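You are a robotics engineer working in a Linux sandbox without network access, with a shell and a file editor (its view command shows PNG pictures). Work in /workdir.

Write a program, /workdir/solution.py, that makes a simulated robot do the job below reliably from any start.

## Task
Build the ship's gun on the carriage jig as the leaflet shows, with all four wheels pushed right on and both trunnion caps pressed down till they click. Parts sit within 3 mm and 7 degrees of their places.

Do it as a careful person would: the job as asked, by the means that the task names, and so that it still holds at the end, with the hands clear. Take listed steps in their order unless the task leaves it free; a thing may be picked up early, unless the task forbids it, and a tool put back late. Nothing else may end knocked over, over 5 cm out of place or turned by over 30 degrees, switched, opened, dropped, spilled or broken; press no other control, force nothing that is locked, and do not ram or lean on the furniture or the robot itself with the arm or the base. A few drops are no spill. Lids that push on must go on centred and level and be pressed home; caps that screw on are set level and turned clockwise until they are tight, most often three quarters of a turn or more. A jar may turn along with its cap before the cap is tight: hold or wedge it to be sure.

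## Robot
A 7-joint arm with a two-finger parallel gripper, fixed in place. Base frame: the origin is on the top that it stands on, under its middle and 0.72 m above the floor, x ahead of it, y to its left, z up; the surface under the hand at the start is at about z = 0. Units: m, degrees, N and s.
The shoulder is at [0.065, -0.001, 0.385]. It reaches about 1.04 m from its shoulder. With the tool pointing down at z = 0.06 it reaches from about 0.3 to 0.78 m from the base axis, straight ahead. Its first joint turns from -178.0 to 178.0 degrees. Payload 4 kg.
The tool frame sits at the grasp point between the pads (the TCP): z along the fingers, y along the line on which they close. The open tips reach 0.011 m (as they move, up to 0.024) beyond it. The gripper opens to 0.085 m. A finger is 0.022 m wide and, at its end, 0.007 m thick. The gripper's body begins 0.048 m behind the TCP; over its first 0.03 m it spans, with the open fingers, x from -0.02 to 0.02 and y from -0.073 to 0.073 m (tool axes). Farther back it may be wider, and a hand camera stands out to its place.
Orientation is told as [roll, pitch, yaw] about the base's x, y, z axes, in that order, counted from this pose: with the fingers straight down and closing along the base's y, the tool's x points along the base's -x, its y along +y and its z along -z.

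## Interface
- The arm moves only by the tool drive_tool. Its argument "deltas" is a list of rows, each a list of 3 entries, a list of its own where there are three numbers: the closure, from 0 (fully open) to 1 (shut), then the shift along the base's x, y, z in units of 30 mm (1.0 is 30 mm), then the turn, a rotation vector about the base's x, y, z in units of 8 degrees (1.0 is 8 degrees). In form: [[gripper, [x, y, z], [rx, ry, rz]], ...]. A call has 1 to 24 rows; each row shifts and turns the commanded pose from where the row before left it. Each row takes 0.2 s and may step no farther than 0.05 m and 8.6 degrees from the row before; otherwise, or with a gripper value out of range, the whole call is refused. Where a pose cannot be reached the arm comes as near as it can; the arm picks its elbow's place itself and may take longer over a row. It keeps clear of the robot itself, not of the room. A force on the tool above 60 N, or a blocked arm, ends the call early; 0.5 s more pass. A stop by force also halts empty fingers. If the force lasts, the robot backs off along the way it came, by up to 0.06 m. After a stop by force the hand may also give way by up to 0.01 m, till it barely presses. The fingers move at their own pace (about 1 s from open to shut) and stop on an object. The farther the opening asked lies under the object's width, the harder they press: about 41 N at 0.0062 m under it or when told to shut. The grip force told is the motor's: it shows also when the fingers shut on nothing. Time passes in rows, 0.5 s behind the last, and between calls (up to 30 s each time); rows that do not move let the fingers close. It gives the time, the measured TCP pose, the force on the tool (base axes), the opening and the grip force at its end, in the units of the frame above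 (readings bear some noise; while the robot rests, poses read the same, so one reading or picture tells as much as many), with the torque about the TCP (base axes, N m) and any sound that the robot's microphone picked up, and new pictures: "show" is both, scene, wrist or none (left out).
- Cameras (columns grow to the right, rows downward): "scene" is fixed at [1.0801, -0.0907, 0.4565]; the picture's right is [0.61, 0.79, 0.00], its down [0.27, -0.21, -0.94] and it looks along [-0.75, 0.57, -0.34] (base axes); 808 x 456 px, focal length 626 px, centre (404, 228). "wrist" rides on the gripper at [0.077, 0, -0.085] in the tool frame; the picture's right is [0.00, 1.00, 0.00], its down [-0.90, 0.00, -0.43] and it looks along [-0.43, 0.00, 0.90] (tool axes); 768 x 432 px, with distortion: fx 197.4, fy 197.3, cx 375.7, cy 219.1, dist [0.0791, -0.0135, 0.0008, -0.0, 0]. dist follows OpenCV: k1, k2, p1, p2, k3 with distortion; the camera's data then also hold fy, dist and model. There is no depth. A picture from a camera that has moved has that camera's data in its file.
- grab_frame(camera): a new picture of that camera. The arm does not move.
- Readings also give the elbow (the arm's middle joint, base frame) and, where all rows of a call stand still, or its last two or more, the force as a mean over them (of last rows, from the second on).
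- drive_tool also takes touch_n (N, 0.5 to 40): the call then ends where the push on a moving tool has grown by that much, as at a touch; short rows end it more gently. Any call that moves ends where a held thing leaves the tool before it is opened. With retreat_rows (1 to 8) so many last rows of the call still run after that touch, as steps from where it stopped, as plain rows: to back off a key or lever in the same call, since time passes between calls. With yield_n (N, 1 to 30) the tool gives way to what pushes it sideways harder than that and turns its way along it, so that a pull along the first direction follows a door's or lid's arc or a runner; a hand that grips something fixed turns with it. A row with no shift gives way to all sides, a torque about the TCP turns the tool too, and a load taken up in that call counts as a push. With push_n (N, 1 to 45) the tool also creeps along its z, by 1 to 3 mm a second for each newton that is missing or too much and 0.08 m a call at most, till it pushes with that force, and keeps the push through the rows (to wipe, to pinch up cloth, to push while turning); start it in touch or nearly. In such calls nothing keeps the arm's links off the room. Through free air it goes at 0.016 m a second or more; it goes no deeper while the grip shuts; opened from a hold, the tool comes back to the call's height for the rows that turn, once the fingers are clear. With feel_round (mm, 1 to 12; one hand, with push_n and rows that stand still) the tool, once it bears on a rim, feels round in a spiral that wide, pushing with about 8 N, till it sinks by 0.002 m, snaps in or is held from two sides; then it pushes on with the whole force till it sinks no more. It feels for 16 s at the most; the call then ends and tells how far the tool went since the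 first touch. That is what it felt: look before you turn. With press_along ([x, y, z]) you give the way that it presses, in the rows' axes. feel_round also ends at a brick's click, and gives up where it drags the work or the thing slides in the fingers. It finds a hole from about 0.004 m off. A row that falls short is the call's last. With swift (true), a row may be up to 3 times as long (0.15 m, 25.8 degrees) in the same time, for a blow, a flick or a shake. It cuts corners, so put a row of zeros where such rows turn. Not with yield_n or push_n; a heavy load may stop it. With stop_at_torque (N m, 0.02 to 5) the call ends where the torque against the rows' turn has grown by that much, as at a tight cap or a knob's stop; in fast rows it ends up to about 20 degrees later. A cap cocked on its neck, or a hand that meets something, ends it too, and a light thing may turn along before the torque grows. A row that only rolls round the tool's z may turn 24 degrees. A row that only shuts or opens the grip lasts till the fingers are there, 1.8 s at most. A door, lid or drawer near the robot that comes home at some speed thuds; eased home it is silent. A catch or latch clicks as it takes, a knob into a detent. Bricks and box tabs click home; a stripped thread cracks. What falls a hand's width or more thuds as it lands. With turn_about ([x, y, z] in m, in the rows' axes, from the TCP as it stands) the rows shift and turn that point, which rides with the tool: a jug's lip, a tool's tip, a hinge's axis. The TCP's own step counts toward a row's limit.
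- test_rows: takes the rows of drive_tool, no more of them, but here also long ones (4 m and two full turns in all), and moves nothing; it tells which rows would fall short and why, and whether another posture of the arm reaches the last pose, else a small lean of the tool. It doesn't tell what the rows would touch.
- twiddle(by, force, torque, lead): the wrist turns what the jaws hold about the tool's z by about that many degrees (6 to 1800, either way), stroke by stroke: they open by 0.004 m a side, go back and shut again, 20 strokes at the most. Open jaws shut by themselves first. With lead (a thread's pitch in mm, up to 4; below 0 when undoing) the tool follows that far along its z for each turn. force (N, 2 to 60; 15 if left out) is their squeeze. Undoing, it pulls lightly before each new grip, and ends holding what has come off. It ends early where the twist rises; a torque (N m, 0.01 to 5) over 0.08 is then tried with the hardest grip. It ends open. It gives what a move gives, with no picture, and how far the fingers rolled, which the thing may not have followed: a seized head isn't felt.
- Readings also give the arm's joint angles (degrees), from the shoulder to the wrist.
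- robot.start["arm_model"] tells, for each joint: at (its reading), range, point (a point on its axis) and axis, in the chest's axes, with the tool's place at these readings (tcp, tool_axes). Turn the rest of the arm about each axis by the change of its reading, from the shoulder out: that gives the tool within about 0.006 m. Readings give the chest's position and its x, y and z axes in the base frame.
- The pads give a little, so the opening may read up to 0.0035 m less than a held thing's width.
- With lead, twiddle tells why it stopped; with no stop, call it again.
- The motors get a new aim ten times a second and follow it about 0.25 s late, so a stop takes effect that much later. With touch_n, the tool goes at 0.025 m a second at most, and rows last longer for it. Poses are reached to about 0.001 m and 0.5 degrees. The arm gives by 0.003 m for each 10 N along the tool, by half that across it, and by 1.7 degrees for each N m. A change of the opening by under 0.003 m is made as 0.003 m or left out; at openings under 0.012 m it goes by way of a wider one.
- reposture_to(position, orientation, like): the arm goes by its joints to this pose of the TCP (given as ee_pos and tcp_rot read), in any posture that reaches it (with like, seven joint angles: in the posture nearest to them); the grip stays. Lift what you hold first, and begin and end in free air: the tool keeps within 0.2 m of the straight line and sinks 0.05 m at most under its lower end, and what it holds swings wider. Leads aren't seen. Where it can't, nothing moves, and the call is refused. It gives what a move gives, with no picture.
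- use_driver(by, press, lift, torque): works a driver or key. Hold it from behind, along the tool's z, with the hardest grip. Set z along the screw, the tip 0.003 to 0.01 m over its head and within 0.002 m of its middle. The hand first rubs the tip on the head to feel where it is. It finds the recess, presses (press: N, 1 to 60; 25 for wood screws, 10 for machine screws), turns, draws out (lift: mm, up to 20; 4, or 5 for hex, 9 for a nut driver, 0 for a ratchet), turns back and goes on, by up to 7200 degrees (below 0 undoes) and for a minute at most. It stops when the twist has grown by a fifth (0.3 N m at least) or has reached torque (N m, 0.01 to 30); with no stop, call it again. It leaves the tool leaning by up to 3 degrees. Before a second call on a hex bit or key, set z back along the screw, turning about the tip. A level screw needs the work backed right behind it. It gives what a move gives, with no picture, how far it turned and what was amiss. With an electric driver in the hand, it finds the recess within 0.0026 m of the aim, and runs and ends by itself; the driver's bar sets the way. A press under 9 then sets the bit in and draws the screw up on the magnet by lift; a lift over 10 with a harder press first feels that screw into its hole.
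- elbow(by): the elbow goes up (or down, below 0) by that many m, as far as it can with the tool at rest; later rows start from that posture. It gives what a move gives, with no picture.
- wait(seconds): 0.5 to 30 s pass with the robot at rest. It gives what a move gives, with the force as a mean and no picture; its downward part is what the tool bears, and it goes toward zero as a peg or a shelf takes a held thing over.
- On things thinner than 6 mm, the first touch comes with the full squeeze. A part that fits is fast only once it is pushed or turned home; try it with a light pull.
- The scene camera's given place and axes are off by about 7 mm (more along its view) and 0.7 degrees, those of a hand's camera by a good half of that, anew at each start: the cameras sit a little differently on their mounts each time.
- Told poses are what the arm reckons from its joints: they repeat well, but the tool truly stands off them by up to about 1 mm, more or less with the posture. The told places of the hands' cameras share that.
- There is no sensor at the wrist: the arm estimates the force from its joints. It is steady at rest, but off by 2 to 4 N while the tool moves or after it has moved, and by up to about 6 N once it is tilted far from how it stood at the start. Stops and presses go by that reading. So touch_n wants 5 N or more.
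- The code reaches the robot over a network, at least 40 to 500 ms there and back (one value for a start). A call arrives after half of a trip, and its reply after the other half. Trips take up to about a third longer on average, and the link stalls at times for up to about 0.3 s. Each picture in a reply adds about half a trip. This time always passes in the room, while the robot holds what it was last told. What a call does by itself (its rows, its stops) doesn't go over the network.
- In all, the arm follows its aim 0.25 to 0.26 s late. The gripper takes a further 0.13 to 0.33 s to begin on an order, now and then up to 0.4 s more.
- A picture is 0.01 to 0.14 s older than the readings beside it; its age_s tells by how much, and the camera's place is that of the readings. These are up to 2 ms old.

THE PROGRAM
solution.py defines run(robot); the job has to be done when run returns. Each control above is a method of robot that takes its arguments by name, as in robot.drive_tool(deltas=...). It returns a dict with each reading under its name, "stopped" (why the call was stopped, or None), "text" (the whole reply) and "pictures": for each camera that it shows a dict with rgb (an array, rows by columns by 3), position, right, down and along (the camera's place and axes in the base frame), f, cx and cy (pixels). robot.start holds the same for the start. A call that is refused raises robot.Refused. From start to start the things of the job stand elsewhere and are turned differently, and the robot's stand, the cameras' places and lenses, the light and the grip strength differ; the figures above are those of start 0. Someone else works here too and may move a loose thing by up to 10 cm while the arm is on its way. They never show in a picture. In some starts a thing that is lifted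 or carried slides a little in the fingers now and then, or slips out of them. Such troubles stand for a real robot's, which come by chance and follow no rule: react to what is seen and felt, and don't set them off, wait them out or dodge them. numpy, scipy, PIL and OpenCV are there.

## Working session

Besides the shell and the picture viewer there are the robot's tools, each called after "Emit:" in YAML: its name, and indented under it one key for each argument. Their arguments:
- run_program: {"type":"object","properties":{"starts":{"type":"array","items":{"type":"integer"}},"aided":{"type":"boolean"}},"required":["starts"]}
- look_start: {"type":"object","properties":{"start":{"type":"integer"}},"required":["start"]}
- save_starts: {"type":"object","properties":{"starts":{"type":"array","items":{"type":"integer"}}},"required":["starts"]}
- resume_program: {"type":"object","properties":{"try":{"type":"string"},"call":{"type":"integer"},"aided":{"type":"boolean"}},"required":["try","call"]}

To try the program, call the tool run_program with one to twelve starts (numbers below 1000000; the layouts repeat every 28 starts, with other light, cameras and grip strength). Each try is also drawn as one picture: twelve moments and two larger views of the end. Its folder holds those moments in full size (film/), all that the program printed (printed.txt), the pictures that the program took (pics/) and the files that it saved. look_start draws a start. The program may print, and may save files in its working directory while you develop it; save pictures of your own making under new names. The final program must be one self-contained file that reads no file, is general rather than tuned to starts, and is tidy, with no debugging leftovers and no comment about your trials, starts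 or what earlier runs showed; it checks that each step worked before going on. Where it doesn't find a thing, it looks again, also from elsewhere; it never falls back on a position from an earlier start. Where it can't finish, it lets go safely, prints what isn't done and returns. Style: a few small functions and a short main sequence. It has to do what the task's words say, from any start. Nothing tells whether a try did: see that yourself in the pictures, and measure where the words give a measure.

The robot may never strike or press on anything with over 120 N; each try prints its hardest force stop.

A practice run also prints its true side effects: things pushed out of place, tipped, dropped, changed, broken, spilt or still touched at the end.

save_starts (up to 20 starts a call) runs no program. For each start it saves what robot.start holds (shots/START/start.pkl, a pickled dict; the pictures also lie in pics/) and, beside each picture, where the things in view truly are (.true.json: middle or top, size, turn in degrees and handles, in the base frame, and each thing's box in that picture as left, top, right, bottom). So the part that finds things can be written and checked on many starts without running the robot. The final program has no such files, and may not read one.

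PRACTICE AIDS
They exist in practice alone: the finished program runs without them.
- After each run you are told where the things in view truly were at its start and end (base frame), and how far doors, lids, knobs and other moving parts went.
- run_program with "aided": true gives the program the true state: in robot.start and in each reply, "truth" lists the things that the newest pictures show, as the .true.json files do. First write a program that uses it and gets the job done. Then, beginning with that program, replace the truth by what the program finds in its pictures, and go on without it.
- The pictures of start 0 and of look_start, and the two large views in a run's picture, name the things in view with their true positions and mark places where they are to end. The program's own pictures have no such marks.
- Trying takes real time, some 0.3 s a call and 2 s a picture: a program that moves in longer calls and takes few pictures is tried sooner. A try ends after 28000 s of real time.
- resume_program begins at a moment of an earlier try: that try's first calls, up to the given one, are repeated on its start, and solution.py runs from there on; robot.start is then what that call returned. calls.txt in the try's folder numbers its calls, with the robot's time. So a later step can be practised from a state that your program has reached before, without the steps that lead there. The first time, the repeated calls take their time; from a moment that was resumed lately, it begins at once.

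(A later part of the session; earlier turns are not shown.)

Emit:
run_program:
  starts: [1,2,4,6,8,10,12,15,17,19]
  aided: true

```text
start 1: the program ran to its end; ended at 1065 s after 579 calls; force stops 0; side effects: none; picture: runs/020_start1/film.png
truly, at the start (base frame, m): axletree middle [0.391, 0.503, 0.019], turned -40.0 degrees; carriage cheek middle [0.18, 0.234, 0.036], turned 90.0 degrees; axletree middle [0.299, 0.277, 0.019], turned -155.0 degrees; carriage cheek middle [0.235, 0.234, 0.036], turned 90.0 degrees; carriage wheel middle [0.31, 0.613, 0.024], turned -84.0 degrees; carriage wheel middle [0.292, 0.709, 0.024], turned -23.0 degrees; carriage wheel middle [0.424, 0.615, 0.024], turned -64.0 degrees; carriage wheel middle [0.385, 0.652, 0.024], turned 90.0 degrees; quoin middle [0.402, 0.38, 0.021], turned 40.0 degrees; gun barrel middle [0.21, 0.674, 0.028], turned 90.0 degrees; trunnion cap middle [0.33, 0.725, 0.021], turned 90.0 degrees; trunnion cap middle [0.385, 0.725, 0.021], turned 90.0 degrees; gun carriage board middle [0.29, 0.45, 0.014], turned 90.0 degrees
truly, at the end (base frame, m): axletree middle [0.256, 0.407, 0.044], turned -90.0 degrees; carriage cheek middle [0.276, 0.45, 0.071], turned 90.0 degrees; axletree middle [0.255, 0.495, 0.044], turned 91.0 degrees; carriage cheek middle [0.236, 0.449, 0.071], turned 90.0 degrees; carriage wheel middle [0.382, 0.471, 0.025], turned -180.0 degrees; carriage wheel middle [0.292, 0.709, 0.024], turned -24.0 degrees; carriage wheel middle [0.424, 0.615, 0.024], turned -64.0 degrees; carriage wheel middle [0.385, 0.652, 0.024], turned 90.0 degrees; quoin middle [0.402, 0.38, 0.021], turned 40.0 degrees; gun barrel middle [0.21, 0.674, 0.028], turned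 90.0 degrees; trunnion cap middle [0.33, 0.725, 0.021], turned 90.0 degrees; trunnion cap middle [0.385, 0.725, 0.021], turned 90.0 degrees; gun carriage board middle [0.29, 0.45, 0.014], turned 90.0 degrees; carriage jig middle [0.255, 0.45, 0.027], turned 90.0 degrees; gun carriage leaflet middle [-0.034, 0.551, 0.133], turned 91.0 degrees
the front right wheel did not go in
the front right wheel did not go in
the front right wheel did not go in
the front right wheel did not go in
the front right wheel did not go in
the front right wheel did not go in
the front right wheel could not be fitted
Not fitted: front right wheel, rear right wheel, front left wheel, rear left wheel, quoin, barrel, left trunnion cap, right trunnion cap
real 1175 cpu 136 calls 579 pics 217

start 2: the program ran to its end; ended at 1002 s after 615 calls; force stops 0; side effects: none; picture: runs/020_start2/film.png
truly, at the start (base frame, m): axletree middle [0.478, 0.535, 0.007], turned 17.0 degrees; carriage cheek middle [0.18, 0.234, 0.036], turned 90.0 degrees; axletree middle [0.424, 0.409, 0.019], turned -44.0 degrees; carriage cheek middle [0.235, 0.234, 0.036], turned 90.0 degrees; carriage wheel middle [0.33, 0.59, 0.024], turned 90.0 degrees; carriage wheel middle [0.293, 0.662, 0.024], turned 85.0 degrees; carriage wheel middle [0.385, 0.59, 0.024], turned 90.0 degrees; carriage wheel middle [0.441, 0.7, 0.024], turned -60.0 degrees; quoin middle [0.387, 0.174, 0.021], turned 67.0 degrees; gun barrel middle [0.21, 0.673, 0.028], turned 90.0 degrees; trunnion cap middle [0.33, 0.725, 0.021], turned 90.0 degrees; trunnion cap middle [0.385, 0.725, 0.021], turned 90.0 degrees; gun carriage leaflet middle [-0.026, 0.496, 0.133], turned 93.0 degrees; carriage jig middle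 [0.255, 0.45, 0.027], turned 90.0 degrees; gun carriage board middle [0.29, 0.45, 0.014], turned 90.0 degrees
truly, at the end (base frame, m): axletree middle [0.255, 0.406, 0.044], turned -89.0 degrees; carriage cheek middle [0.275, 0.449, 0.071], turned 90.0 degrees; axletree middle [0.255, 0.494, 0.044], turned -90.0 degrees; carriage cheek middle [0.235, 0.449, 0.071], turned 90.0 degrees; carriage wheel middle [0.33, 0.59, 0.024], turned 90.0 degrees; carriage wheel middle [0.379, 0.39, 0.024], turned 180.0 degrees; carriage wheel middle [0.385, 0.59, 0.024], turned 90.0 degrees; carriage wheel middle [0.441, 0.7, 0.024], turned -60.0 degrees; quoin middle [0.387, 0.174, 0.021], turned 67.0 degrees; gun barrel middle [0.21, 0.674, 0.028], turned 90.0 degrees; trunnion cap middle [0.33, 0.725, 0.021], turned 90.0 degrees; trunnion cap middle [0.385, 0.725, 0.021], turned 90.0 degrees; gun carriage board middle [0.29, 0.45, 0.014], turned 90.0 degrees; carriage jig middle [0.255, 0.45, 0.027], turned 90.0 degrees; gun carriage leaflet middle [-0.026, 0.496, 0.133], turned 93.0 degrees
the front right wheel did not go in
the front right wheel did not go in
the front right wheel did not go in
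the front right wheel did not go in
the front right wheel did not go in
the front right wheel did not go in
the front right wheel could not be fitted
Not fitted: front right wheel, rear right wheel, front left wheel, rear left wheel, quoin, barrel, left trunnion cap, right trunnion cap
real 1141 cpu 144 calls 615 pics 231

start 4: the program ran to its end; ended at 887 s after 587 calls; force stops 0; side effects: none; picture: runs/020_start4/film.png
truly, at the start (base frame, m): axletree middle [0.706, 0.497, 0.019], turned -80.0 degrees; carriage cheek middle [0.616, 0.33, 0.036], turned -180.0 degrees; axletree middle [0.586, 0.58, 0.019], turned -126.0 degrees; carriage cheek middle [0.616, 0.385, 0.036], turned -180.0 degrees; carriage wheel middle [0.237, 0.445, 0.024], turned -24.0 degrees; carriage wheel middle [0.198, 0.48, 0.024], turned 180.0 degrees; carriage wheel middle [0.239, 0.64, 0.005], turned 164.0 degrees; carriage wheel middle [0.198, 0.535, 0.024], turned 180.0 degrees; quoin middle [0.399, 0.584, 0.021], turned -142.0 degrees; gun barrel middle [0.176, 0.36, 0.028], turned -180.0 degrees; trunnion cap middle [0.125, 0.48, 0.021], turned 180.0 degrees; trunnion cap middle [0.125, 0.535, 0.021], turned 180.0 degrees; gun carriage leaflet middle [0.501, 0.138, 0.133], turned -176.0 degrees
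truly, at the end (base frame, m): axletree middle [0.356, 0.405, 0.044], turned 180.0 degrees; carriage cheek middle [0.401, 0.425, 0.071], turned -180.0 degrees; axletree middle [0.444, 0.405, 0.044], turned 180.0 degrees; carriage cheek middle [0.401, 0.385, 0.071], turned -180.0 degrees; carriage wheel middle [0.46, 0.53, 0.024], turned 30.0 degrees; carriage wheel middle [0.198, 0.48, 0.024], turned 180.0 degrees; carriage wheel middle [0.239, 0.64, 0.005], turned 164.0 degrees; carriage wheel middle [0.358, 0.54, 0.014], turned -177.0 degrees; quoin middle [0.422, 0.565, 0.021], turned -138.0 degrees; gun barrel middle [0.176, 0.36, 0.028], turned 180.0 degrees; trunnion cap middle [0.125, 0.48, 0.021], turned 180.0 degrees; trunnion cap middle [0.125, 0.535, 0.021], turned 180.0 degrees; carriage jig middle [0.4, 0.405, 0.027], turned 180.0 degrees; gun carriage board middle [0.4, 0.44, 0.014], turned 180.0 degrees; gun carriage leaflet middle [0.501, 0.138, 0.133], turned -176.0 degrees
the front right wheel did not go in
the front right wheel did not go in
the front right wheel did not go in
the front right wheel did not go in
the front right wheel did not go in
the wheel slipped out of the fingers
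the front right wheel did not go in
the front right wheel could not be fitted
Not fitted: front right wheel, rear right wheel, front left wheel, rear left wheel, quoin, barrel, left trunnion cap, right trunnion cap
real 1075 cpu 149 calls 587 pics 222

start 6: the program ran to its end; ended at 898 s after 573 calls; force stops 0; side effects: none; picture: runs/020_start6/film.png
truly, at the start (base frame, m): axletree middle [0.342, 0.311, 0.019], turned 31.0 degrees; carriage cheek middle [0.13, 0.234, 0.036], turned 90.0 degrees; axletree middle [0.225, 0.281, 0.019], turned 177.0 degrees; carriage cheek middle [0.185, 0.234, 0.036], turned 90.0 degrees; carriage wheel middle [0.28, 0.59, 0.024], turned 90.0 degrees; carriage wheel middle [0.28, 0.652, 0.024], turned 90.0 degrees; carriage wheel middle [0.335, 0.59, 0.024], turned 90.0 degrees; carriage wheel middle [0.335, 0.652, 0.024], turned 90.0 degrees; quoin middle [0.426, 0.361, 0.012], turned 38.0 degrees; gun barrel middle [0.16, 0.673, 0.028], turned 90.0 degrees; trunnion cap middle [0.28, 0.725, 0.021], turned 90.0 degrees; trunnion cap middle [0.335, 0.725, 0.021], turned 90.0 degrees; carriage jig middle [0.205, 0.45, 0.027], turned 90.0 degrees; gun carriage leaflet middle [-0.081, 0.559, 0.133], turned 86.0 degrees; gun carriage board middle [0.24, 0.45, 0.014], turned 90.0 degrees
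truly, at the end (base frame, m): axletree middle [0.205, 0.494, 0.044], turned 90.0 degrees; carriage cheek middle [0.225, 0.449, 0.071], turned 90.0 degrees; axletree middle [0.205, 0.406, 0.044], turned 90.0 degrees; carriage cheek middle [0.185, 0.449, 0.071], turned 90.0 degrees; carriage wheel middle [0.28, 0.59, 0.025], turned 90.0 degrees; carriage wheel middle [0.28, 0.652, 0.025], turned 90.0 degrees; carriage wheel middle [0.335, 0.59, 0.025], turned 90.0 degrees; carriage wheel middle [0.325, 0.486, 0.014], turned -13.0 degrees; quoin middle [0.426, 0.361, 0.012], turned 38.0 degrees; gun barrel middle [0.16, 0.674, 0.028], turned 90.0 degrees; trunnion cap middle [0.28, 0.725, 0.021], turned 90.0 degrees; trunnion cap middle [0.335, 0.725, 0.021], turned 90.0 degrees; gun carriage board middle [0.24, 0.45, 0.014], turned 90.0 degrees; carriage jig middle [0.205, 0.45, 0.027], turned 90.0 degrees; gun carriage leaflet middle [-0.081, 0.559, 0.133], turned 86.0 degrees
the front right wheel did not go in
the front right wheel did not go in
the front right wheel did not go in
the front right wheel did not go in
the front right wheel did not go in
the front right wheel did not go in
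the wheel slipped out of the fingers
the front right wheel could not be fitted
Not fitted: front right wheel, rear right wheel, front left wheel, rear left wheel, quoin, barrel, left trunnion cap, right trunnion cap
real 1077 cpu 138 calls 573 pics 208

start 8: the program ran to its end; ended at 944 s after 594 calls; force stops 0; side effects: none; picture: runs/020_start8/film.png
truly, at the start (base frame, m): axletree middle [0.416, 0.312, 0.007], turned -173.0 degrees; carriage cheek middle [0.13, 0.234, 0.036], turned 90.0 degrees; axletree middle [0.202, 0.111, 0.019], turned 107.0 degrees; carriage cheek middle [0.185, 0.234, 0.036], turned 90.0 degrees; carriage wheel middle [0.28, 0.59, 0.024], turned 90.0 degrees; carriage wheel middle [0.247, 0.71, 0.024], turned -148.0 degrees; carriage wheel middle [0.396, 0.608, 0.024], turned 111.0 degrees; carriage wheel middle [0.335, 0.652, 0.024], turned 90.0 degrees; quoin middle [0.33, 0.355, 0.021], turned 93.0 degrees; gun barrel middle [0.16, 0.673, 0.028], turned 90.0 degrees; trunnion cap middle [0.28, 0.725, 0.021], turned 90.0 degrees; trunnion cap middle [0.335, 0.725, 0.021], turned 90.0 degrees; gun carriage leaflet middle [-0.057, 0.527, 0.133], turned 92.0 degrees; carriage jig middle [0.205, 0.45, 0.027], turned 90.0 degrees; gun carriage board middle [0.24, 0.45, 0.014], turned 90.0 degrees
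truly, at the end (base frame, m): axletree middle [0.205, 0.406, 0.044], turned 90.0 degrees; carriage cheek middle [0.225, 0.449, 0.071], turned 90.0 degrees; axletree middle [0.205, 0.494, 0.044], turned 90.0 degrees; carriage cheek middle [0.185, 0.449, 0.071], turned 90.0 degrees; carriage wheel middle [0.28, 0.59, 0.025], turned 90.0 degrees; carriage wheel middle [0.247, 0.71, 0.025], turned -148.0 degrees; carriage wheel middle [0.396, 0.608, 0.025], turned 111.0 degrees; carriage wheel middle [0.331, 0.451, 0.024], turned 0.0 degrees; quoin middle [0.33, 0.355, 0.021], turned 93.0 degrees; gun barrel middle [0.16, 0.674, 0.028], turned 90.0 degrees; trunnion cap middle [0.28, 0.725, 0.021], turned 90.0 degrees; trunnion cap middle [0.335, 0.725, 0.021], turned 90.0 degrees; gun carriage board middle [0.24, 0.45, 0.014], turned 90.0 degrees; carriage jig middle [0.205, 0.45, 0.027], turned 90.0 degrees; gun carriage leaflet middle [-0.057, 0.527, 0.133], turned 92.0 degrees
the front right wheel did not go in
the front right wheel did not go in
the front right wheel did not go in
the front right wheel did not go in
the front right wheel did not go in
the front right wheel did not go in
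the front right wheel could not be fitted
Not fitted: front right wheel, rear right wheel, front left wheel, rear left wheel, quoin, barrel, left trunnion cap, right trunnion cap
real 1089 cpu 140 calls 594 pics 217

start 10: the program ran to its end; ended at 897 s after 557 calls; force stops 0; side effects: none; picture: runs/020_start10/film.png
truly, at the start (base frame, m): axletree middle [0.244, 0.292, 0.019], turned 162.0 degrees; carriage cheek middle [0.13, 0.234, 0.036], turned 90.0 degrees; axletree middle [0.399, 0.47, 0.019], turned 16.0 degrees; carriage cheek middle [0.185, 0.234, 0.036], turned 90.0 degrees; carriage wheel middle [0.28, 0.59, 0.024], turned 90.0 degrees; carriage wheel middle [0.251, 0.663, 0.024], turned -150.0 degrees; carriage wheel middle [0.421, 0.63, 0.015], turned 145.0 degrees; carriage wheel middle [0.374, 0.69, 0.024], turned -109.0 degrees; quoin middle [0.391, 0.192, 0.021], turned -31.0 degrees; gun barrel middle [0.098, 0.613, 0.022], turned -94.0 degrees; trunnion cap middle [0.28, 0.725, 0.021], turned 90.0 degrees; trunnion cap middle [0.335, 0.725, 0.021], turned 90.0 degrees; carriage jig middle [0.205, 0.45, 0.027], turned 90.0 degrees; gun carriage board middle [0.24, 0.45, 0.014], turned 90.0 degrees; gun carriage leaflet middle [-0.078, 0.451, 0.133], turned 86.0 degrees
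truly, at the end (base frame, m): axletree middle [0.205, 0.494, 0.044], turned 90.0 degrees; carriage cheek middle [0.225, 0.449, 0.071], turned 90.0 degrees; axletree middle [0.205, 0.406, 0.044], turned -90.0 degrees; carriage cheek middle [0.185, 0.449, 0.071], turned 90.0 degrees; carriage wheel middle [0.329, 0.429, 0.024], turned 180.0 degrees; carriage wheel middle [0.251, 0.663, 0.024], turned -150.0 degrees; carriage wheel middle [0.421, 0.63, 0.015], turned 145.0 degrees; carriage wheel middle [0.374, 0.69, 0.024], turned -109.0 degrees; quoin middle [0.391, 0.193, 0.021], turned -31.0 degrees; gun barrel middle [0.098, 0.613, 0.022], turned -94.0 degrees; trunnion cap middle [0.28, 0.725, 0.021], turned 90.0 degrees; trunnion cap middle [0.335, 0.725, 0.021], turned 90.0 degrees; gun carriage board middle [0.24, 0.45, 0.014], turned 90.0 degrees; carriage jig middle [0.205, 0.45, 0.027], turned 90.0 degrees; gun carriage leaflet middle [-0.078, 0.451, 0.133], turned 86.0 degrees
the front right wheel did not go in
the front right wheel did not go in
the front right wheel did not go in
the front right wheel did not go in
the front right wheel did not go in
the front right wheel did not go in
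the front right wheel could not be fitted
Not fitted: front right wheel, rear right wheel, front left wheel, rear left wheel, quoin, barrel, left trunnion cap, right trunnion cap
real 1068 cpu 137 calls 557 pics 210

start 12: the program ran to its end; ended at 860 s after 530 calls; force stops 0; side effects: none; picture: runs/020_start12/film.png
truly, at the start (base frame, m): axletree middle [0.728, 0.385, 0.019], turned 6.0 degrees; carriage cheek middle [0.616, 0.33, 0.036], turned 180.0 degrees; axletree middle [0.734, 0.572, 0.017], turned 130.0 degrees; carriage cheek middle [0.616, 0.385, 0.036], turned 180.0 degrees; carriage wheel middle [0.26, 0.48, 0.024], turned 180.0 degrees; carriage wheel middle [0.198, 0.48, 0.024], turned 180.0 degrees; carriage wheel middle [0.26, 0.535, 0.024], turned 180.0 degrees; carriage wheel middle [0.198, 0.535, 0.024], turned 180.0 degrees; quoin middle [0.446, 0.494, 0.021], turned -86.0 degrees; gun barrel middle [0.203, 0.294, 0.022], turned 7.0 degrees; trunnion cap middle [0.125, 0.48, 0.021], turned 180.0 degrees; trunnion cap middle [0.125, 0.535, 0.021], turned 180.0 degrees; gun carriage board middle [0.4, 0.44, 0.014], turned 180.0 degrees; carriage jig middle [0.4, 0.405, 0.027], turned 180.0 degrees
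truly, at the end (base frame, m): axletree middle [0.356, 0.405, 0.044], turned 180.0 degrees; carriage cheek middle [0.401, 0.385, 0.071], turned 180.0 degrees; axletree middle [0.444, 0.405, 0.044], turned -180.0 degrees; carriage cheek middle [0.401, 0.426, 0.071], turned 180.0 degrees; carriage wheel middle [0.28, 0.409, 0.024], turned 60.0 degrees; carriage wheel middle [0.351, 0.461, 0.021], turned -168.0 degrees; carriage wheel middle [0.26, 0.535, 0.025], turned -180.0 degrees; carriage wheel middle [0.355, 0.528, 0.014], turned 151.0 degrees; quoin middle [0.446, 0.494, 0.021], turned -86.0 degrees; gun barrel middle [0.203, 0.294, 0.022], turned 7.0 degrees; trunnion cap middle [0.125, 0.48, 0.021], turned -180.0 degrees; trunnion cap middle [0.125, 0.535, 0.021], turned -180.0 degrees; carriage jig middle [0.4, 0.405, 0.027], turned 180.0 degrees; gun carriage board middle [0.4, 0.44, 0.014], turned -180.0 degrees; gun carriage leaflet middle [0.391, 0.117, 0.133], turned -175.0 degrees; stern lantern leaflet middle [0.18, 0.371, -0.187], turned 180.0 degrees
the front right wheel did not go in
the wheel slipped out of the fingers
the front right wheel did not go in
the wheel slipped out of the fingers
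the wheel slipped out of the fingers
the front right wheel could not be fitted
Not fitted: front right wheel, rear right wheel, front left wheel, rear left wheel, quoin, barrel, left trunnion cap, right trunnion cap
real 1072 cpu 140 calls 530 pics 188

start 15: the program ran to its end; ended at 939 s after 547 calls; force stops 0; side effects: none; picture: runs/020_start15/film.png
truly, at the start (base frame, m): axletree middle [0.754, -0.274, 0.017], turned 19.0 degrees; carriage cheek middle [0.598, -0.273, 0.036], turned 135.0 degrees; axletree middle [0.624, -0.002, 0.019], turned 15.0 degrees; carriage cheek middle [0.637, -0.234, 0.036], turned 135.0 degrees; carriage wheel middle [0.453, 0.085, 0.024], turned 135.0 degrees; carriage wheel middle [0.409, 0.129, 0.024], turned 135.0 degrees; carriage wheel middle [0.569, 0.16, 0.015], turned 144.0 degrees; carriage wheel middle [0.445, 0.238, 0.024], turned 9.0 degrees; quoin middle [0.742, -0.054, 0.021], turned 55.0 degrees; gun barrel middle [0.366, 0.005, 0.025], turned -151.0 degrees; trunnion cap middle [0.357, 0.18, 0.021], turned 135.0 degrees; trunnion cap middle [0.396, 0.219, 0.021], turned 135.0 degrees; gun carriage leaflet middle [0.299, -0.282, 0.133], turned 124.0 degrees; carriage jig middle [0.499, -0.067, 0.027], turned 135.0 degrees
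truly, at the end (base frame, m): axletree middle [0.529, -0.099, 0.044], turned 135.0 degrees; carriage cheek middle [0.485, -0.083, 0.071], turned 135.0 degrees; axletree middle [0.467, -0.037, 0.044], turned 135.0 degrees; carriage cheek middle [0.513, -0.055, 0.071], turned 135.0 degrees; carriage wheel middle [0.453, 0.085, 0.024], turned 135.0 degrees; carriage wheel middle [0.409, 0.129, 0.024], turned 135.0 degrees; carriage wheel middle [0.615, -0.008, 0.024], turned 0.0 degrees; carriage wheel middle [0.551, 0.059, 0.014], turned 148.0 degrees; quoin middle [0.742, -0.053, 0.021], turned 54.0 degrees; gun barrel middle [0.366, 0.005, 0.025], turned -151.0 degrees; trunnion cap middle [0.357, 0.18, 0.021], turned 135.0 degrees; trunnion cap middle [0.396, 0.219, 0.021], turned 135.0 degrees; carriage jig middle [0.498, -0.068, 0.027], turned 135.0 degrees; gun carriage board middle [0.523, -0.042, 0.014], turned 135.0 degrees; gun carriage leaflet middle [0.299, -0.282, 0.133], turned 124.0 degrees
the front right wheel did not go in
the front right wheel did not go in
the wheel slipped out of the fingers
the front right wheel did not go in
the front right wheel did not go in
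the front right wheel did not go in
the front right wheel could not be fitted
Not fitted: front right wheel, rear right wheel, front left wheel, rear left wheel, quoin, barrel, left trunnion cap, right trunnion cap
real 1118 cpu 148 calls 547 pics 202

start 17: the program ran to its end; ended at 911 s after 576 calls; force stops 0; side effects: none; picture: runs/020_start17/film.png
truly, at the start (base frame, m): axletree middle [0.344, 0.582, 0.019], turned 6.0 degrees; carriage cheek middle [0.616, 0.33, 0.036], turned 180.0 degrees; axletree middle [0.493, 0.598, 0.019], turned 91.0 degrees; carriage cheek middle [0.616, 0.385, 0.036], turned 180.0 degrees; carriage wheel middle [0.26, 0.48, 0.024], turned -180.0 degrees; carriage wheel middle [0.198, 0.48, 0.024], turned -180.0 degrees; carriage wheel middle [0.247, 0.558, 0.024], turned -97.0 degrees; carriage wheel middle [0.167, 0.567, 0.024], turned 68.0 degrees; quoin middle [0.693, 0.426, 0.021], turned 157.0 degrees; gun barrel middle [0.142, 0.335, 0.022], turned -86.0 degrees; trunnion cap middle [0.125, 0.48, 0.021], turned 180.0 degrees; trunnion cap middle [0.125, 0.535, 0.021], turned 180.0 degrees; carriage jig middle [0.4, 0.405, 0.027], turned 180.0 degrees; gun carriage leaflet middle [0.429, 0.117, 0.133], turned 175.0 degrees; gun carriage board middle [0.4, 0.44, 0.014], turned 180.0 degrees
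truly, at the end (base frame, m): axletree middle [0.356, 0.406, 0.044], turned 0.0 degrees; carriage cheek middle [0.401, 0.386, 0.071], turned -180.0 degrees; axletree middle [0.444, 0.406, 0.044], turned 180.0 degrees; carriage cheek middle [0.401, 0.426, 0.071], turned 180.0 degrees; carriage wheel middle [0.26, 0.48, 0.024], turned -180.0 degrees; carriage wheel middle [0.198, 0.48, 0.024], turned -180.0 degrees; carriage wheel middle [0.247, 0.558, 0.024], turned -97.0 degrees; carriage wheel middle [0.36, 0.529, 0.024], turned 0.0 degrees; quoin middle [0.693, 0.426, 0.021], turned 157.0 degrees; gun barrel middle [0.142, 0.335, 0.022], turned -86.0 degrees; trunnion cap middle [0.125, 0.535, 0.021], turned -180.0 degrees; carriage jig middle [0.4, 0.405, 0.027], turned 180.0 degrees; gun carriage board middle [0.4, 0.44, 0.014], turned -180.0 degrees; gun carriage leaflet middle [0.429, 0.117, 0.133], turned 175.0 degrees
the front right wheel did not go in
the front right wheel did not go in
the front right wheel did not go in
the front right wheel did not go in
the front right wheel did not go in
the front right wheel did not go in
the front right wheel could not be fitted
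Not fitted: front right wheel, rear right wheel, front left wheel, rear left wheel, quoin, barrel, left trunnion cap, right trunnion cap
real 1109 cpu 138 calls 576 pics 217

start 19: the program ran to its end; ended at 960 s after 580 calls; force stops 0; side effects: none; picture: runs/020_start19/film.png
truly, at the start (base frame, m): axletree middle [0.489, 0.532, 0.019], turned 21.0 degrees; carriage cheek middle [0.23, 0.184, 0.036], turned 90.0 degrees; axletree middle [0.433, 0.162, 0.019], turned 73.0 degrees; carriage cheek middle [0.285, 0.184, 0.036], turned 90.0 degrees; carriage wheel middle [0.38, 0.54, 0.024], turned 90.0 degrees; carriage wheel middle [0.336, 0.626, 0.024], turned -129.0 degrees; carriage wheel middle [0.435, 0.54, 0.024], turned 90.0 degrees; carriage wheel middle [0.471, 0.629, 0.024], turned 129.0 degrees; quoin middle [0.39, 0.036, 0.011], turned -171.0 degrees; gun barrel middle [0.26, 0.623, 0.028], turned 90.0 degrees; trunnion cap middle [0.38, 0.675, 0.021], turned 90.0 degrees; trunnion cap middle [0.435, 0.675, 0.021], turned 90.0 degrees; gun carriage leaflet middle [0.047, 0.465, 0.133], turned 87.0 degrees; carriage jig middle [0.305, 0.4, 0.027], turned 90.0 degrees; gun carriage board middle [0.34, 0.4, 0.014], turned 90.0 degrees
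truly, at the end (base frame, m): axletree middle [0.305, 0.444, 0.044], turned -90.0 degrees; carriage cheek middle [0.325, 0.399, 0.071], turned 90.0 degrees; axletree middle [0.305, 0.356, 0.044], turned 90.0 degrees; carriage cheek middle [0.285, 0.399, 0.071], turned 90.0 degrees; carriage wheel middle [0.38, 0.54, 0.024], turned 90.0 degrees; carriage wheel middle [0.43, 0.34, 0.024], turned 180.0 degrees; carriage wheel middle [0.435, 0.54, 0.024], turned 90.0 degrees; carriage wheel middle [0.471, 0.629, 0.024], turned 129.0 degrees; quoin middle [0.39, 0.036, 0.011], turned -171.0 degrees; gun barrel middle [0.26, 0.624, 0.028], turned 90.0 degrees; trunnion cap middle [0.38, 0.675, 0.021], turned 90.0 degrees; trunnion cap middle [0.435, 0.675, 0.021], turned 90.0 degrees; gun carriage board middle [0.34, 0.4, 0.014], turned 90.0 degrees; carriage jig middle [0.305, 0.4, 0.027], turned 90.0 degrees; gun carriage leaflet middle [0.047, 0.465, 0.133], turned 87.0 degrees; stern lantern leaflet middle [0.271, 0.62, -0.187], turned 90.0 degrees
the front right wheel did not go in
the front right wheel did not go in
the front right wheel did not go in
the front right wheel did not go in
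the front right wheel did not go in
the front right wheel did not go in
the front right wheel could not be fitted
Not fitted: front right wheel, rear right wheel, front left wheel, rear left wheel, quoin, barrel, left trunnion cap, right trunnion cap
real 1093 cpu 136 calls 580 pics 217
```

```bash
cd /workdir; sed -n 1,62p runs/020_start6/x_notes.txt | cut -c1-190
```

```text
 23 p11    check left cheek [-1.0  1.3 -0.3  1.8  1.1 -1.1] apart 2.86 seated 0.00 free 0.00
 23 p11    check right cheek [0.1 4.3 0.5 3.7 1.1 0.3] apart 4.77 seated 0.00 free 0.00
 23 p11    check left cheek [-1.0  1.3 -0.3  1.8  1.1 -1.1] apart 2.86 seated 0.00 free 0.00
 23 p11    check right cheek [0.1 4.3 0.5 3.7 1.1 0.3] apart 4.77 seated 0.00 free 0.00
 23 p11    check barrel [-0.8 -0.2 -0.5 -0.4 -1.4  0.4] apart 3.15 seated 0.00 free 0.00
 23 p11    check quoin [ 2.6 -0.9 -1.6  0.1  1.9 -0.3] apart 3.94 seated 0.00 free 0.00
 23 p11    check left trunnion cap [-2.5 -0.6  0.3 -0.1  0.6 -0.0] apart 2.65 seated 0.00 free 0.00
 23 p11    check right trunnion cap [ 0.7 -0.3  0.7  0.0  0.6 -0.4] apart 1.23 seated 0.00 free 0.00
 23 p11    check left trunnion cap [-2.5 -0.6  0.3 -0.1  0.6 -0.0] apart 2.65 seated 0.00 free 0.00
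 23 p11    check right trunnion cap [ 0.7 -0.3  0.7  0.0  0.6 -0.4] apart 1.23 seated 0.00 free 0.00
 23 p11    check front axletree [ 0.4 -0.7 -2.2 -2.1  0.5 -0.3] apart 3.94 seated 0.00 free 0.00
 23 p11    check rear axletree [ 0.9 -0.1 -1.3 -0.8  0.6  1.3] apart 2.15 seated 0.00 free 0.00
 23 p11    check front axletree [ 0.4 -0.7 -2.2 -2.1  0.5 -0.3] apart 3.94 seated 0.00 free 0.00
 23 p11    check rear axletree [ 0.9 -0.1 -1.3 -0.8  0.6  1.3] apart 2.15 seated 0.00 free 0.00
 23 p11    check front right wheel [ 1.2 -0.1  0.4  0.0 -0.0  0.0] apart 1.24 seated 0.00 free 0.00
 23 p11    check rear right wheel [-1.8  1.0  1.5 -0.4  0.0  0.1] apart 2.62 seated 0.00 free 0.00
 23 p11    check front left wheel [-0.7  0.9  0.4 -0.4  0.0 -0.0] apart 1.27 seated 0.00 free 0.00
 23 p11    check rear left wheel [ 0.5  0.9  0.4 -0.3  0.0  0.0] apart 1.22 seated 0.00 free 0.00
 23 p11    check front right wheel [ 1.2 -0.1  0.4  0.0 -0.0  0.0] apart 1.24 seated 0.00 free 0.00
 23 p11    check rear right wheel [-1.8  1.0  1.5 -0.4  0.0  0.1] apart 2.62 seated 0.00 free 0.00
 23 p11    check front left wheel [-0.7  0.9  0.4 -0.4  0.0 -0.0] apart 1.27 seated 0.00 free 0.00
 23 p11    check rear left wheel [ 0.5  0.9  0.4 -0.3  0.0  0.0] apart 1.22 seated 0.00 free 0.00
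 23 p11    check front right wheel [ 1.2 -0.1  0.4  0.0 -0.0  0.0] apart 1.24 seated 0.00 free 0.00
 23 p11    check rear right wheel [-1.8  1.0  1.5 -0.4  0.0  0.1] apart 2.62 seated 0.00 free 0.00
 23 p11    check front left wheel [-0.7  0.9  0.4 -0.4  0.0 -0.0] apart 1.27 seated 0.00 free 0.00
 23 p11    check rear left wheel [ 0.5  0.9  0.4 -0.3  0.0  0.0] apart 1.22 seated 0.00 free 0.00
 23 p11    check front right wheel [ 1.2 -0.1  0.4  0.0 -0.0  0.0] apart 1.24 seated 0.00 free 0.00
 23 p11    check rear right wheel [-1.8  1.0  1.5 -0.4  0.0  0.1] apart 2.62 seated 0.00 free 0.00
 23 p11    check front left wheel [-0.7  0.9  0.4 -0.4  0.0 -0.0] apart 1.27 seated 0.00 free 0.00
 23 p11    check rear left wheel [ 0.5  0.9  0.4 -0.3  0.0  0.0] apart 1.22 seated 0.00 free 0.00
 23 p11  ['jig', 'cheek', 'cheek', 'barrel', 'quoin', 'trunnion cap', 'trunnion cap', 'axletree', 'axletree', 'wheel', 'wheel', 'wheel', 'wheel']
 23 p11  plan front axletree 0.72 [  0.0   0.0 -36.3   0.0   0.0 -90.0] 28 28
 39 p15  picked axletree [ 0.2 -0.2  0.5 -0.1  0.4 -0.0] 14.00 37.50
 42 p16    slid [ 0.1  0.1  2.8 -0.0  0.2  0.0] 0.68 wide [0.1 0.1 2.8 0.2 0.1 0.0] 0.68 TRUE [ 0.0  0.1  2.7 -0.1]
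 42 p16    stays [-0.0  0.5  0.5] 0.61
 44 p17    slid [-0.0  0.0  0.1  0.1 -0.0  0.0] 0.65 wide [ 0.0  0.0  0.1  0.3 -0.1 -0.0] 0.64 TRUE [ 0.3 -0.4 -0.2 -0.3]
 44 p17    stays [-0.1  0.5  0.5] 0.55
 46 p17    at [-0.5 -0.1 11.4] [-1.7  1.6 -0.9]
 47 p17    at [ 0.0 -0.1  0.0] [-2.0 -0.7  3.3]
 47 p17    at [ 0.0 -0.1  0.0] [-2.0 -0.7  3.3]
 53 p19    jig [-0.1 -0.2  0.1] 0.67 1
 53 p19    check front axletree [ 0.2  0.0  0.0  0.1 -0.2 -0.3] apart 0.49 seated 0.72 free 0.77
 53 p19  plan rear axletree 1.04 [  0.0   0.0 -38.0   0.0   0.0 -90.0] 28 28
 67 p23  picked axletree [ 0.1 -0.0  0.5 -0.1  0.1 -0.1] 14.00 37.50
 70 p24    slid [-0.1  0.1  0.4 -0.0 -0.2  0.0] 0.62 wide [ 0.0  0.1  0.2  0.2 -0.8  0.0] 0.64 TRUE [ 0.2  0.3 -0.4 -0.2]
 70 p24    stays [ 0.2  0.4 -0.4] 0.66
 72 p25    slid [-0.0  0.0  0.1  0.0 -0.2  0.0] 0.64 wide [-0.0  0.0  0.0  0.3 -0.7  0.0] 0.65 TRUE [ 0.3  0.1 -0.4 -0.2]
 72 p25    stays [ 0.2  0.3 -0.4] 0.66
 75 p25    at [-0.3  0.3 11.2] [-1.0  1.7 -1.0]
 76 p25    at [ 0.1  0.3 -0.4] [ 0.1 -1.4  4.7]
 76 p25    at [ 0.1  0.3 -0.4] [ 0.1 -1.4  4.7]
 82 p27    jig [ 0.2  0.1 -0.1] 0.73 1
 82 p27    check rear axletree [ 0.1 -0.3  0.1  0.2 -0.1  0.4] apart 0.54 seated 0.67 free 0.77
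 82 p27  plan left cheek 0.09 [-14.0   0.0 -43.5   0.0   0.0 180.0] 23 23
 94 p31  picked cheek [ 0.4  0.4  0.3 -0.0 -0.4 -0.0] 8.80 37.00
 97 p32    slid [-0.0  0.1 -0.0  0.2 -0.1  0.1] 0.59 wide [ 0.0  0.1 -0.1  0.3 -0.0  0.1] 0.60 TRUE [-0.1  0.2 -0.2 -0.2]
 97 p32    stays [-0.0 -0.1  0.1] 0.73
 99 p33    slid [-0.0  0.0 -0.0  0.0 -0.0 -0.0] 0.61 wide [ 0.0  0.0 -0.0  0.0 -0.0 -0.0] 0.61 TRUE [ 0.4 -0.4  0.4 -0.1]
 99 p33    stays [-0.0 -0.0 -0.0] 0.72
106 p33    at [-0.5  0.3 11.5] [-0.8  1.4 -0.8]
107 p33    at [-0.1  0.2 -0.1] [-2.7 -0.5  1.8]
107 p33    at [-0.1  0.2 -0.1] [-2.7 -0.5  1.8]
```

```bash
cd /workdir && grep -A22 -m1 "plan front right" runs/020_start6/x_notes.txt | cut -c1-190; echo; for s in 1 2 4 6 8 10 12 15 17 19; do echo "== $s"; grep -v "seated 0.00" runs/020_start$s/x_notes.txt | sed '/plan front right/q' | grep "PRINT\|regrip\|rival\|lost\|replan\|!!\|check\|HEARD" | cut -c1-150; done
```

```text
143 p43  plan front right wheel 2.55 [ -0.0   9.2 -17.8   7.9  -7.9  89.8] 45 45
155 p47  picked wheel [ 0.7 -0.8 -0.1 -0.0 -0.4 -0.3] 30.80 36.90
159 p48    slid [ 0.2  0.1  0.0 -0.0  0.6  0.0] 0.81 wide [ 0.8  0.1 -0.8 -0.0  0.2 -0.0] 0.82 TRUE [-0.0  0.2  0.2  0.7]
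159 p48    stays [-0.2 -0.0  0.2] 0.00
164 p50    jig [-0.0  0.1  0.1] 0.73 1
166 p51    slid [ 0.1  0.0 -0.1 -0.0  0.2  0.0] 0.82 wide [ 0.7  0.0 -0.9  0.0 -0.4  0.0] 0.84 TRUE [0.2 0.3 0.7 0.8]
166 p51    stays [-0.1 -0.0  0.1] 0.00
171 p53    jig [-0.0 -0.0  0.0] 0.74 1
173 p54    slid [ 0.0  0.0 -0.0 -0.0  0.0 -0.0] 0.80 wide [ 0.5  0.0 -0.7 -0.0 -0.6  0.0] 0.81 TRUE [-0.3  0.4  0.0  0.6]
173 p54    stays [-0.1 -0.2  0.1] 0.00
178 p56    jig [ 0.0 -0.0  0.0] 0.74 1
180 p57    slid [ 0.0 -0.0 -0.0  0.0  0.0  0.0] 0.82 wide [ 0.6 -0.0 -0.8  0.0 -0.7  0.1] 0.83 TRUE [-0.3  0.2  0.5  0.7]
180 p57    stays [-0.1 -0.1  0.1] 0.00
185 p59    jig [0.0 0.0 0.0] 0.73 1
185 p59  PRINT the front right wheel did not go in
187 p60    slid [ 0.0  0.1 -0.1 -0.0  0.0 -0.0] 0.76 wide [ 0.4  0.1 -0.6 -0.0 -0.5 -0.0] 0.76 TRUE [-0.7 -0.3  0.0  0.6]
215 p71    jig [ 0.1 -0.0 -0.1] 0.68 1
215 p71    check right cheek [-0.2  0.2 -0.1  0.3 -0.1  0.0] apart 0.37 seated 0.72 free 0.77
215 p71    check left cheek [ 0.1  0.2  0.0  0.3 -0.2  0.0] apart 0.33 seated 0.76 free 0.78
215 p71    check rear axletree [ 0.1 -0.2  0.1  0.1  0.1 -0.1] apart 0.27 seated 0.69 free 0.68
215 p71    check front axletree [ 0.1 -0.0 -0.1 -0.1 -0.1 -0.2] apart 0.37 seated 0.66 free 0.67
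215 p71  ['jig', 'cheek*', 'cheek*', 'barrel', 'quoin', 'trunnion cap', 'trunnion cap', 'axletree*', 'axletree*', 'wheel', 'wheel', 'wheel', 'wheel']
215 p71  plan front right wheel 1.89 [ -0.0   8.8 -15.3   7.9  -7.9  89.8] 45 45

== 1
 50 p19    check front axletree [ 0.1  0.2 -0.0  0.0 -0.0  0.0] apart 0.26 seated 0.72 free 0.76
 81 p27    check rear axletree [ 0.0  0.3 -0.0 -0.1  0.1  0.8] apart 0.69 seated 0.59 free 0.72
112 p35    check left cheek [-0.5 -0.2  0.0  0.1  0.2 -0.0] apart 0.58 seated 0.61 free 0.71
140 p43    check right cheek [ 0.2 -0.1  0.1  0.4  0.0  0.0] apart 0.48 seated 0.64 free 0.72
== 2
 49 p19    check front axletree [ 0.5  0.0 -0.0  0.1  0.0 -0.1] apart 0.55 seated 0.56 free 0.73
 49 p19  regrip axletree 1.93 [ 20.4   0.0 -11.5 -69.3 -69.3  69.3] 26 31
 72 p26  regrip axletree 12.50 [-17.7   0.0 -27.7   0.0  45.0   0.0] 74 74
122 p41    check rear axletree [-0.3  0.2 -0.1  0.0 -0.0  0.0] apart 0.37 seated 0.64 free 0.73
146 p49    check left cheek [-0.4  0.3  0.2  0.1  0.1 -0.2] apart 0.72 seated 0.62 free 0.70
172 p57    check right cheek [-0.1  0.3  0.2  0.3  0.1  0.2] apart 0.47 seated 0.69 free 0.72
== 4
 54 p19    check front axletree [-0.1  0.1  0.1  0.2 -0.1  0.0] apart 0.27 seated 0.72 free 0.73
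 54 p19  regrip axletree 7.76 [-14.4   0.0 -30.5   0.0  35.0   0.0] 74 74
101 p34    check rear axletree [-0.1 -0.2 -0.0  0.1 -0.1 -0.1] apart 0.34 seated 0.70 free 0.75
130 p42    check left cheek [ 0.0 -0.3  0.1 -0.2 -0.1  0.0] apart 0.43 seated 0.74 free 0.81
156 p50    check right cheek [-0.1  0.2  0.2  0.0 -0.1  0.1] apart 0.38 seated 0.79 free 0.81
== 6
 53 p19    check front axletree [ 0.2  0.0  0.0  0.1 -0.2 -0.3] apart 0.49 seated 0.72 free 0.77
 82 p27    check rear axletree [ 0.1 -0.3  0.1  0.2 -0.1  0.4] apart 0.54 seated 0.67 free 0.77
113 p35    check left cheek [-0.0  0.3  0.2  0.1  0.0 -0.1] apart 0.46 seated 0.68 free 0.74
143 p43    check right cheek [-0.4  0.1  0.2  0.2 -0.0  0.1] apart 0.48 seated 0.71 free 0.77
== 8
 46 p16  !! [0.211, 0.4937, 0.0737] [-2.3, -3.0, 0.5] stopped in row 4: it sank and bears again, or is held from two sides; the commanded pose i 
 52 p18    check front axletree [-0.1  0.3 -0.1  0.1 -0.1 -0.5] apart 0.61 seated 0.66 free 0.73
 52 p18  regrip axletree 12.50 [-17.7   0.0 -27.7   0.0  45.0   0.0] 74 74
107 p33    check rear axletree [ 0.3  0.1 -0.2  0.0  0.0 -0.2] apart 0.54 seated 0.63 free 0.72
137 p41    check left cheek [-0.1  0.3  0.2  0.1  0.0  0.2] apart 0.65 seated 0.65 free 0.72
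163 p49    check right cheek [-0.1 -0.2  0.0  0.3  0.1 -0.1] apart 0.54 seated 0.59 free 0.71
== 10
 48 p18    check front axletree [ 0.3  0.4 -0.1 -0.0  0.1 -0.2] apart 0.66 seated 0.60 free 0.72
 73 p26    check rear axletree [-0.2 -0.2 -0.1 -0.0  0.0 -0.1] apart 0.35 seated 0.64 free 0.72
103 p34    check left cheek [-0.3  0.4  0.3  0.0  0.1  0.1] apart 0.61 seated 0.58 free 0.71
128 p42    check right cheek [ 0.2 -0.3  0.1  0.3 -0.0 -0.1] apart 0.75 seated 0.51 free 0.72
== 12
 54 p19    check front axletree [ 0.2  0.1  0.1  0.1 -0.1  0.0] apart 0.28 seated 0.74 free 0.78
 54 p19  regrip axletree 10.84 [ -0.0  11.5 -31.5  35.2  35.2 -84.9] 28 28
106 p34    check rear axletree [-0.0  0.2  0.1  0.1  0.0  0.6] apart 0.58 seated 0.68 free 0.78
144 p42    check left cheek [ 0.2  0.2  0.1 -0.0 -0.1 -0.4] apart 0.68 seated 0.73 free 0.82
172 p50    check right cheek [ 0.3 -0.2  0.4  0.1 -0.2 -0.0] apart 0.70 seated 0.73 free 0.82
== 15
 25 p11    check barrel [ 0.9  0.1 -0.3  0.1  1.6  1.2] apart 3.54 seated 0.01 free 0.01
 53 p19    check front axletree [-0.0 -0.3  0.1  0.1 -0.2 -0.1] apart 0.36 seated 0.71 free 0.76
 79 p27    check rear axletree [ 0.1 -0.1  0.1  0.2 -0.1 -0.7] apart 0.73 seated 0.67 free 0.74
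110 p35    check left cheek [-0.2  0.1  0.1 -0.2 -0.0 -0.1] apart 0.32 seated 0.81 free 0.83
139 p43    check right cheek [-0.1  0.2  0.3 -0.1 -0.3 -0.0] apart 0.77 seated 0.78 free 0.83
== 17
 49 p19    check front axletree [-0.2 -0.0  0.0  0.2 -0.0 -0.1] apart 0.31 seated 0.73 free 0.77
 82 p27    check rear axletree [ 0.2 -0.1  0.1  0.2  0.0 -0.0] apart 0.37 seated 0.69 free 0.74
113 p35    check left cheek [ 0.3  0.1  0.1 -0.1 -0.0  0.5] apart 0.81 seated 0.65 free 0.79
140 p43    check right cheek [ 0.1 -0.3  0.2  0.1 -0.2 -0.2] apart 0.71 seated 0.68 free 0.81
== 19
 52 p19    check front axletree [-0.1  0.2 -0.1  0.0 -0.0 -0.2] apart 0.35 seated 0.71 free 0.75
 79 p27    check rear axletree [ 0.5 -0.0 -0.1  0.1  0.0 -0.0] apart 0.50 seated 0.56 free 0.75
107 p35    check left cheek [-0.2 -0.1  0.1 -0.0  0.0  0.1] apart 0.29 seated 0.71 free 0.72
138 p43    check right cheek [-0.3 -0.0  0.2  0.2  0.0  0.3] apart 0.53 seated 0.68 free 0.75
```

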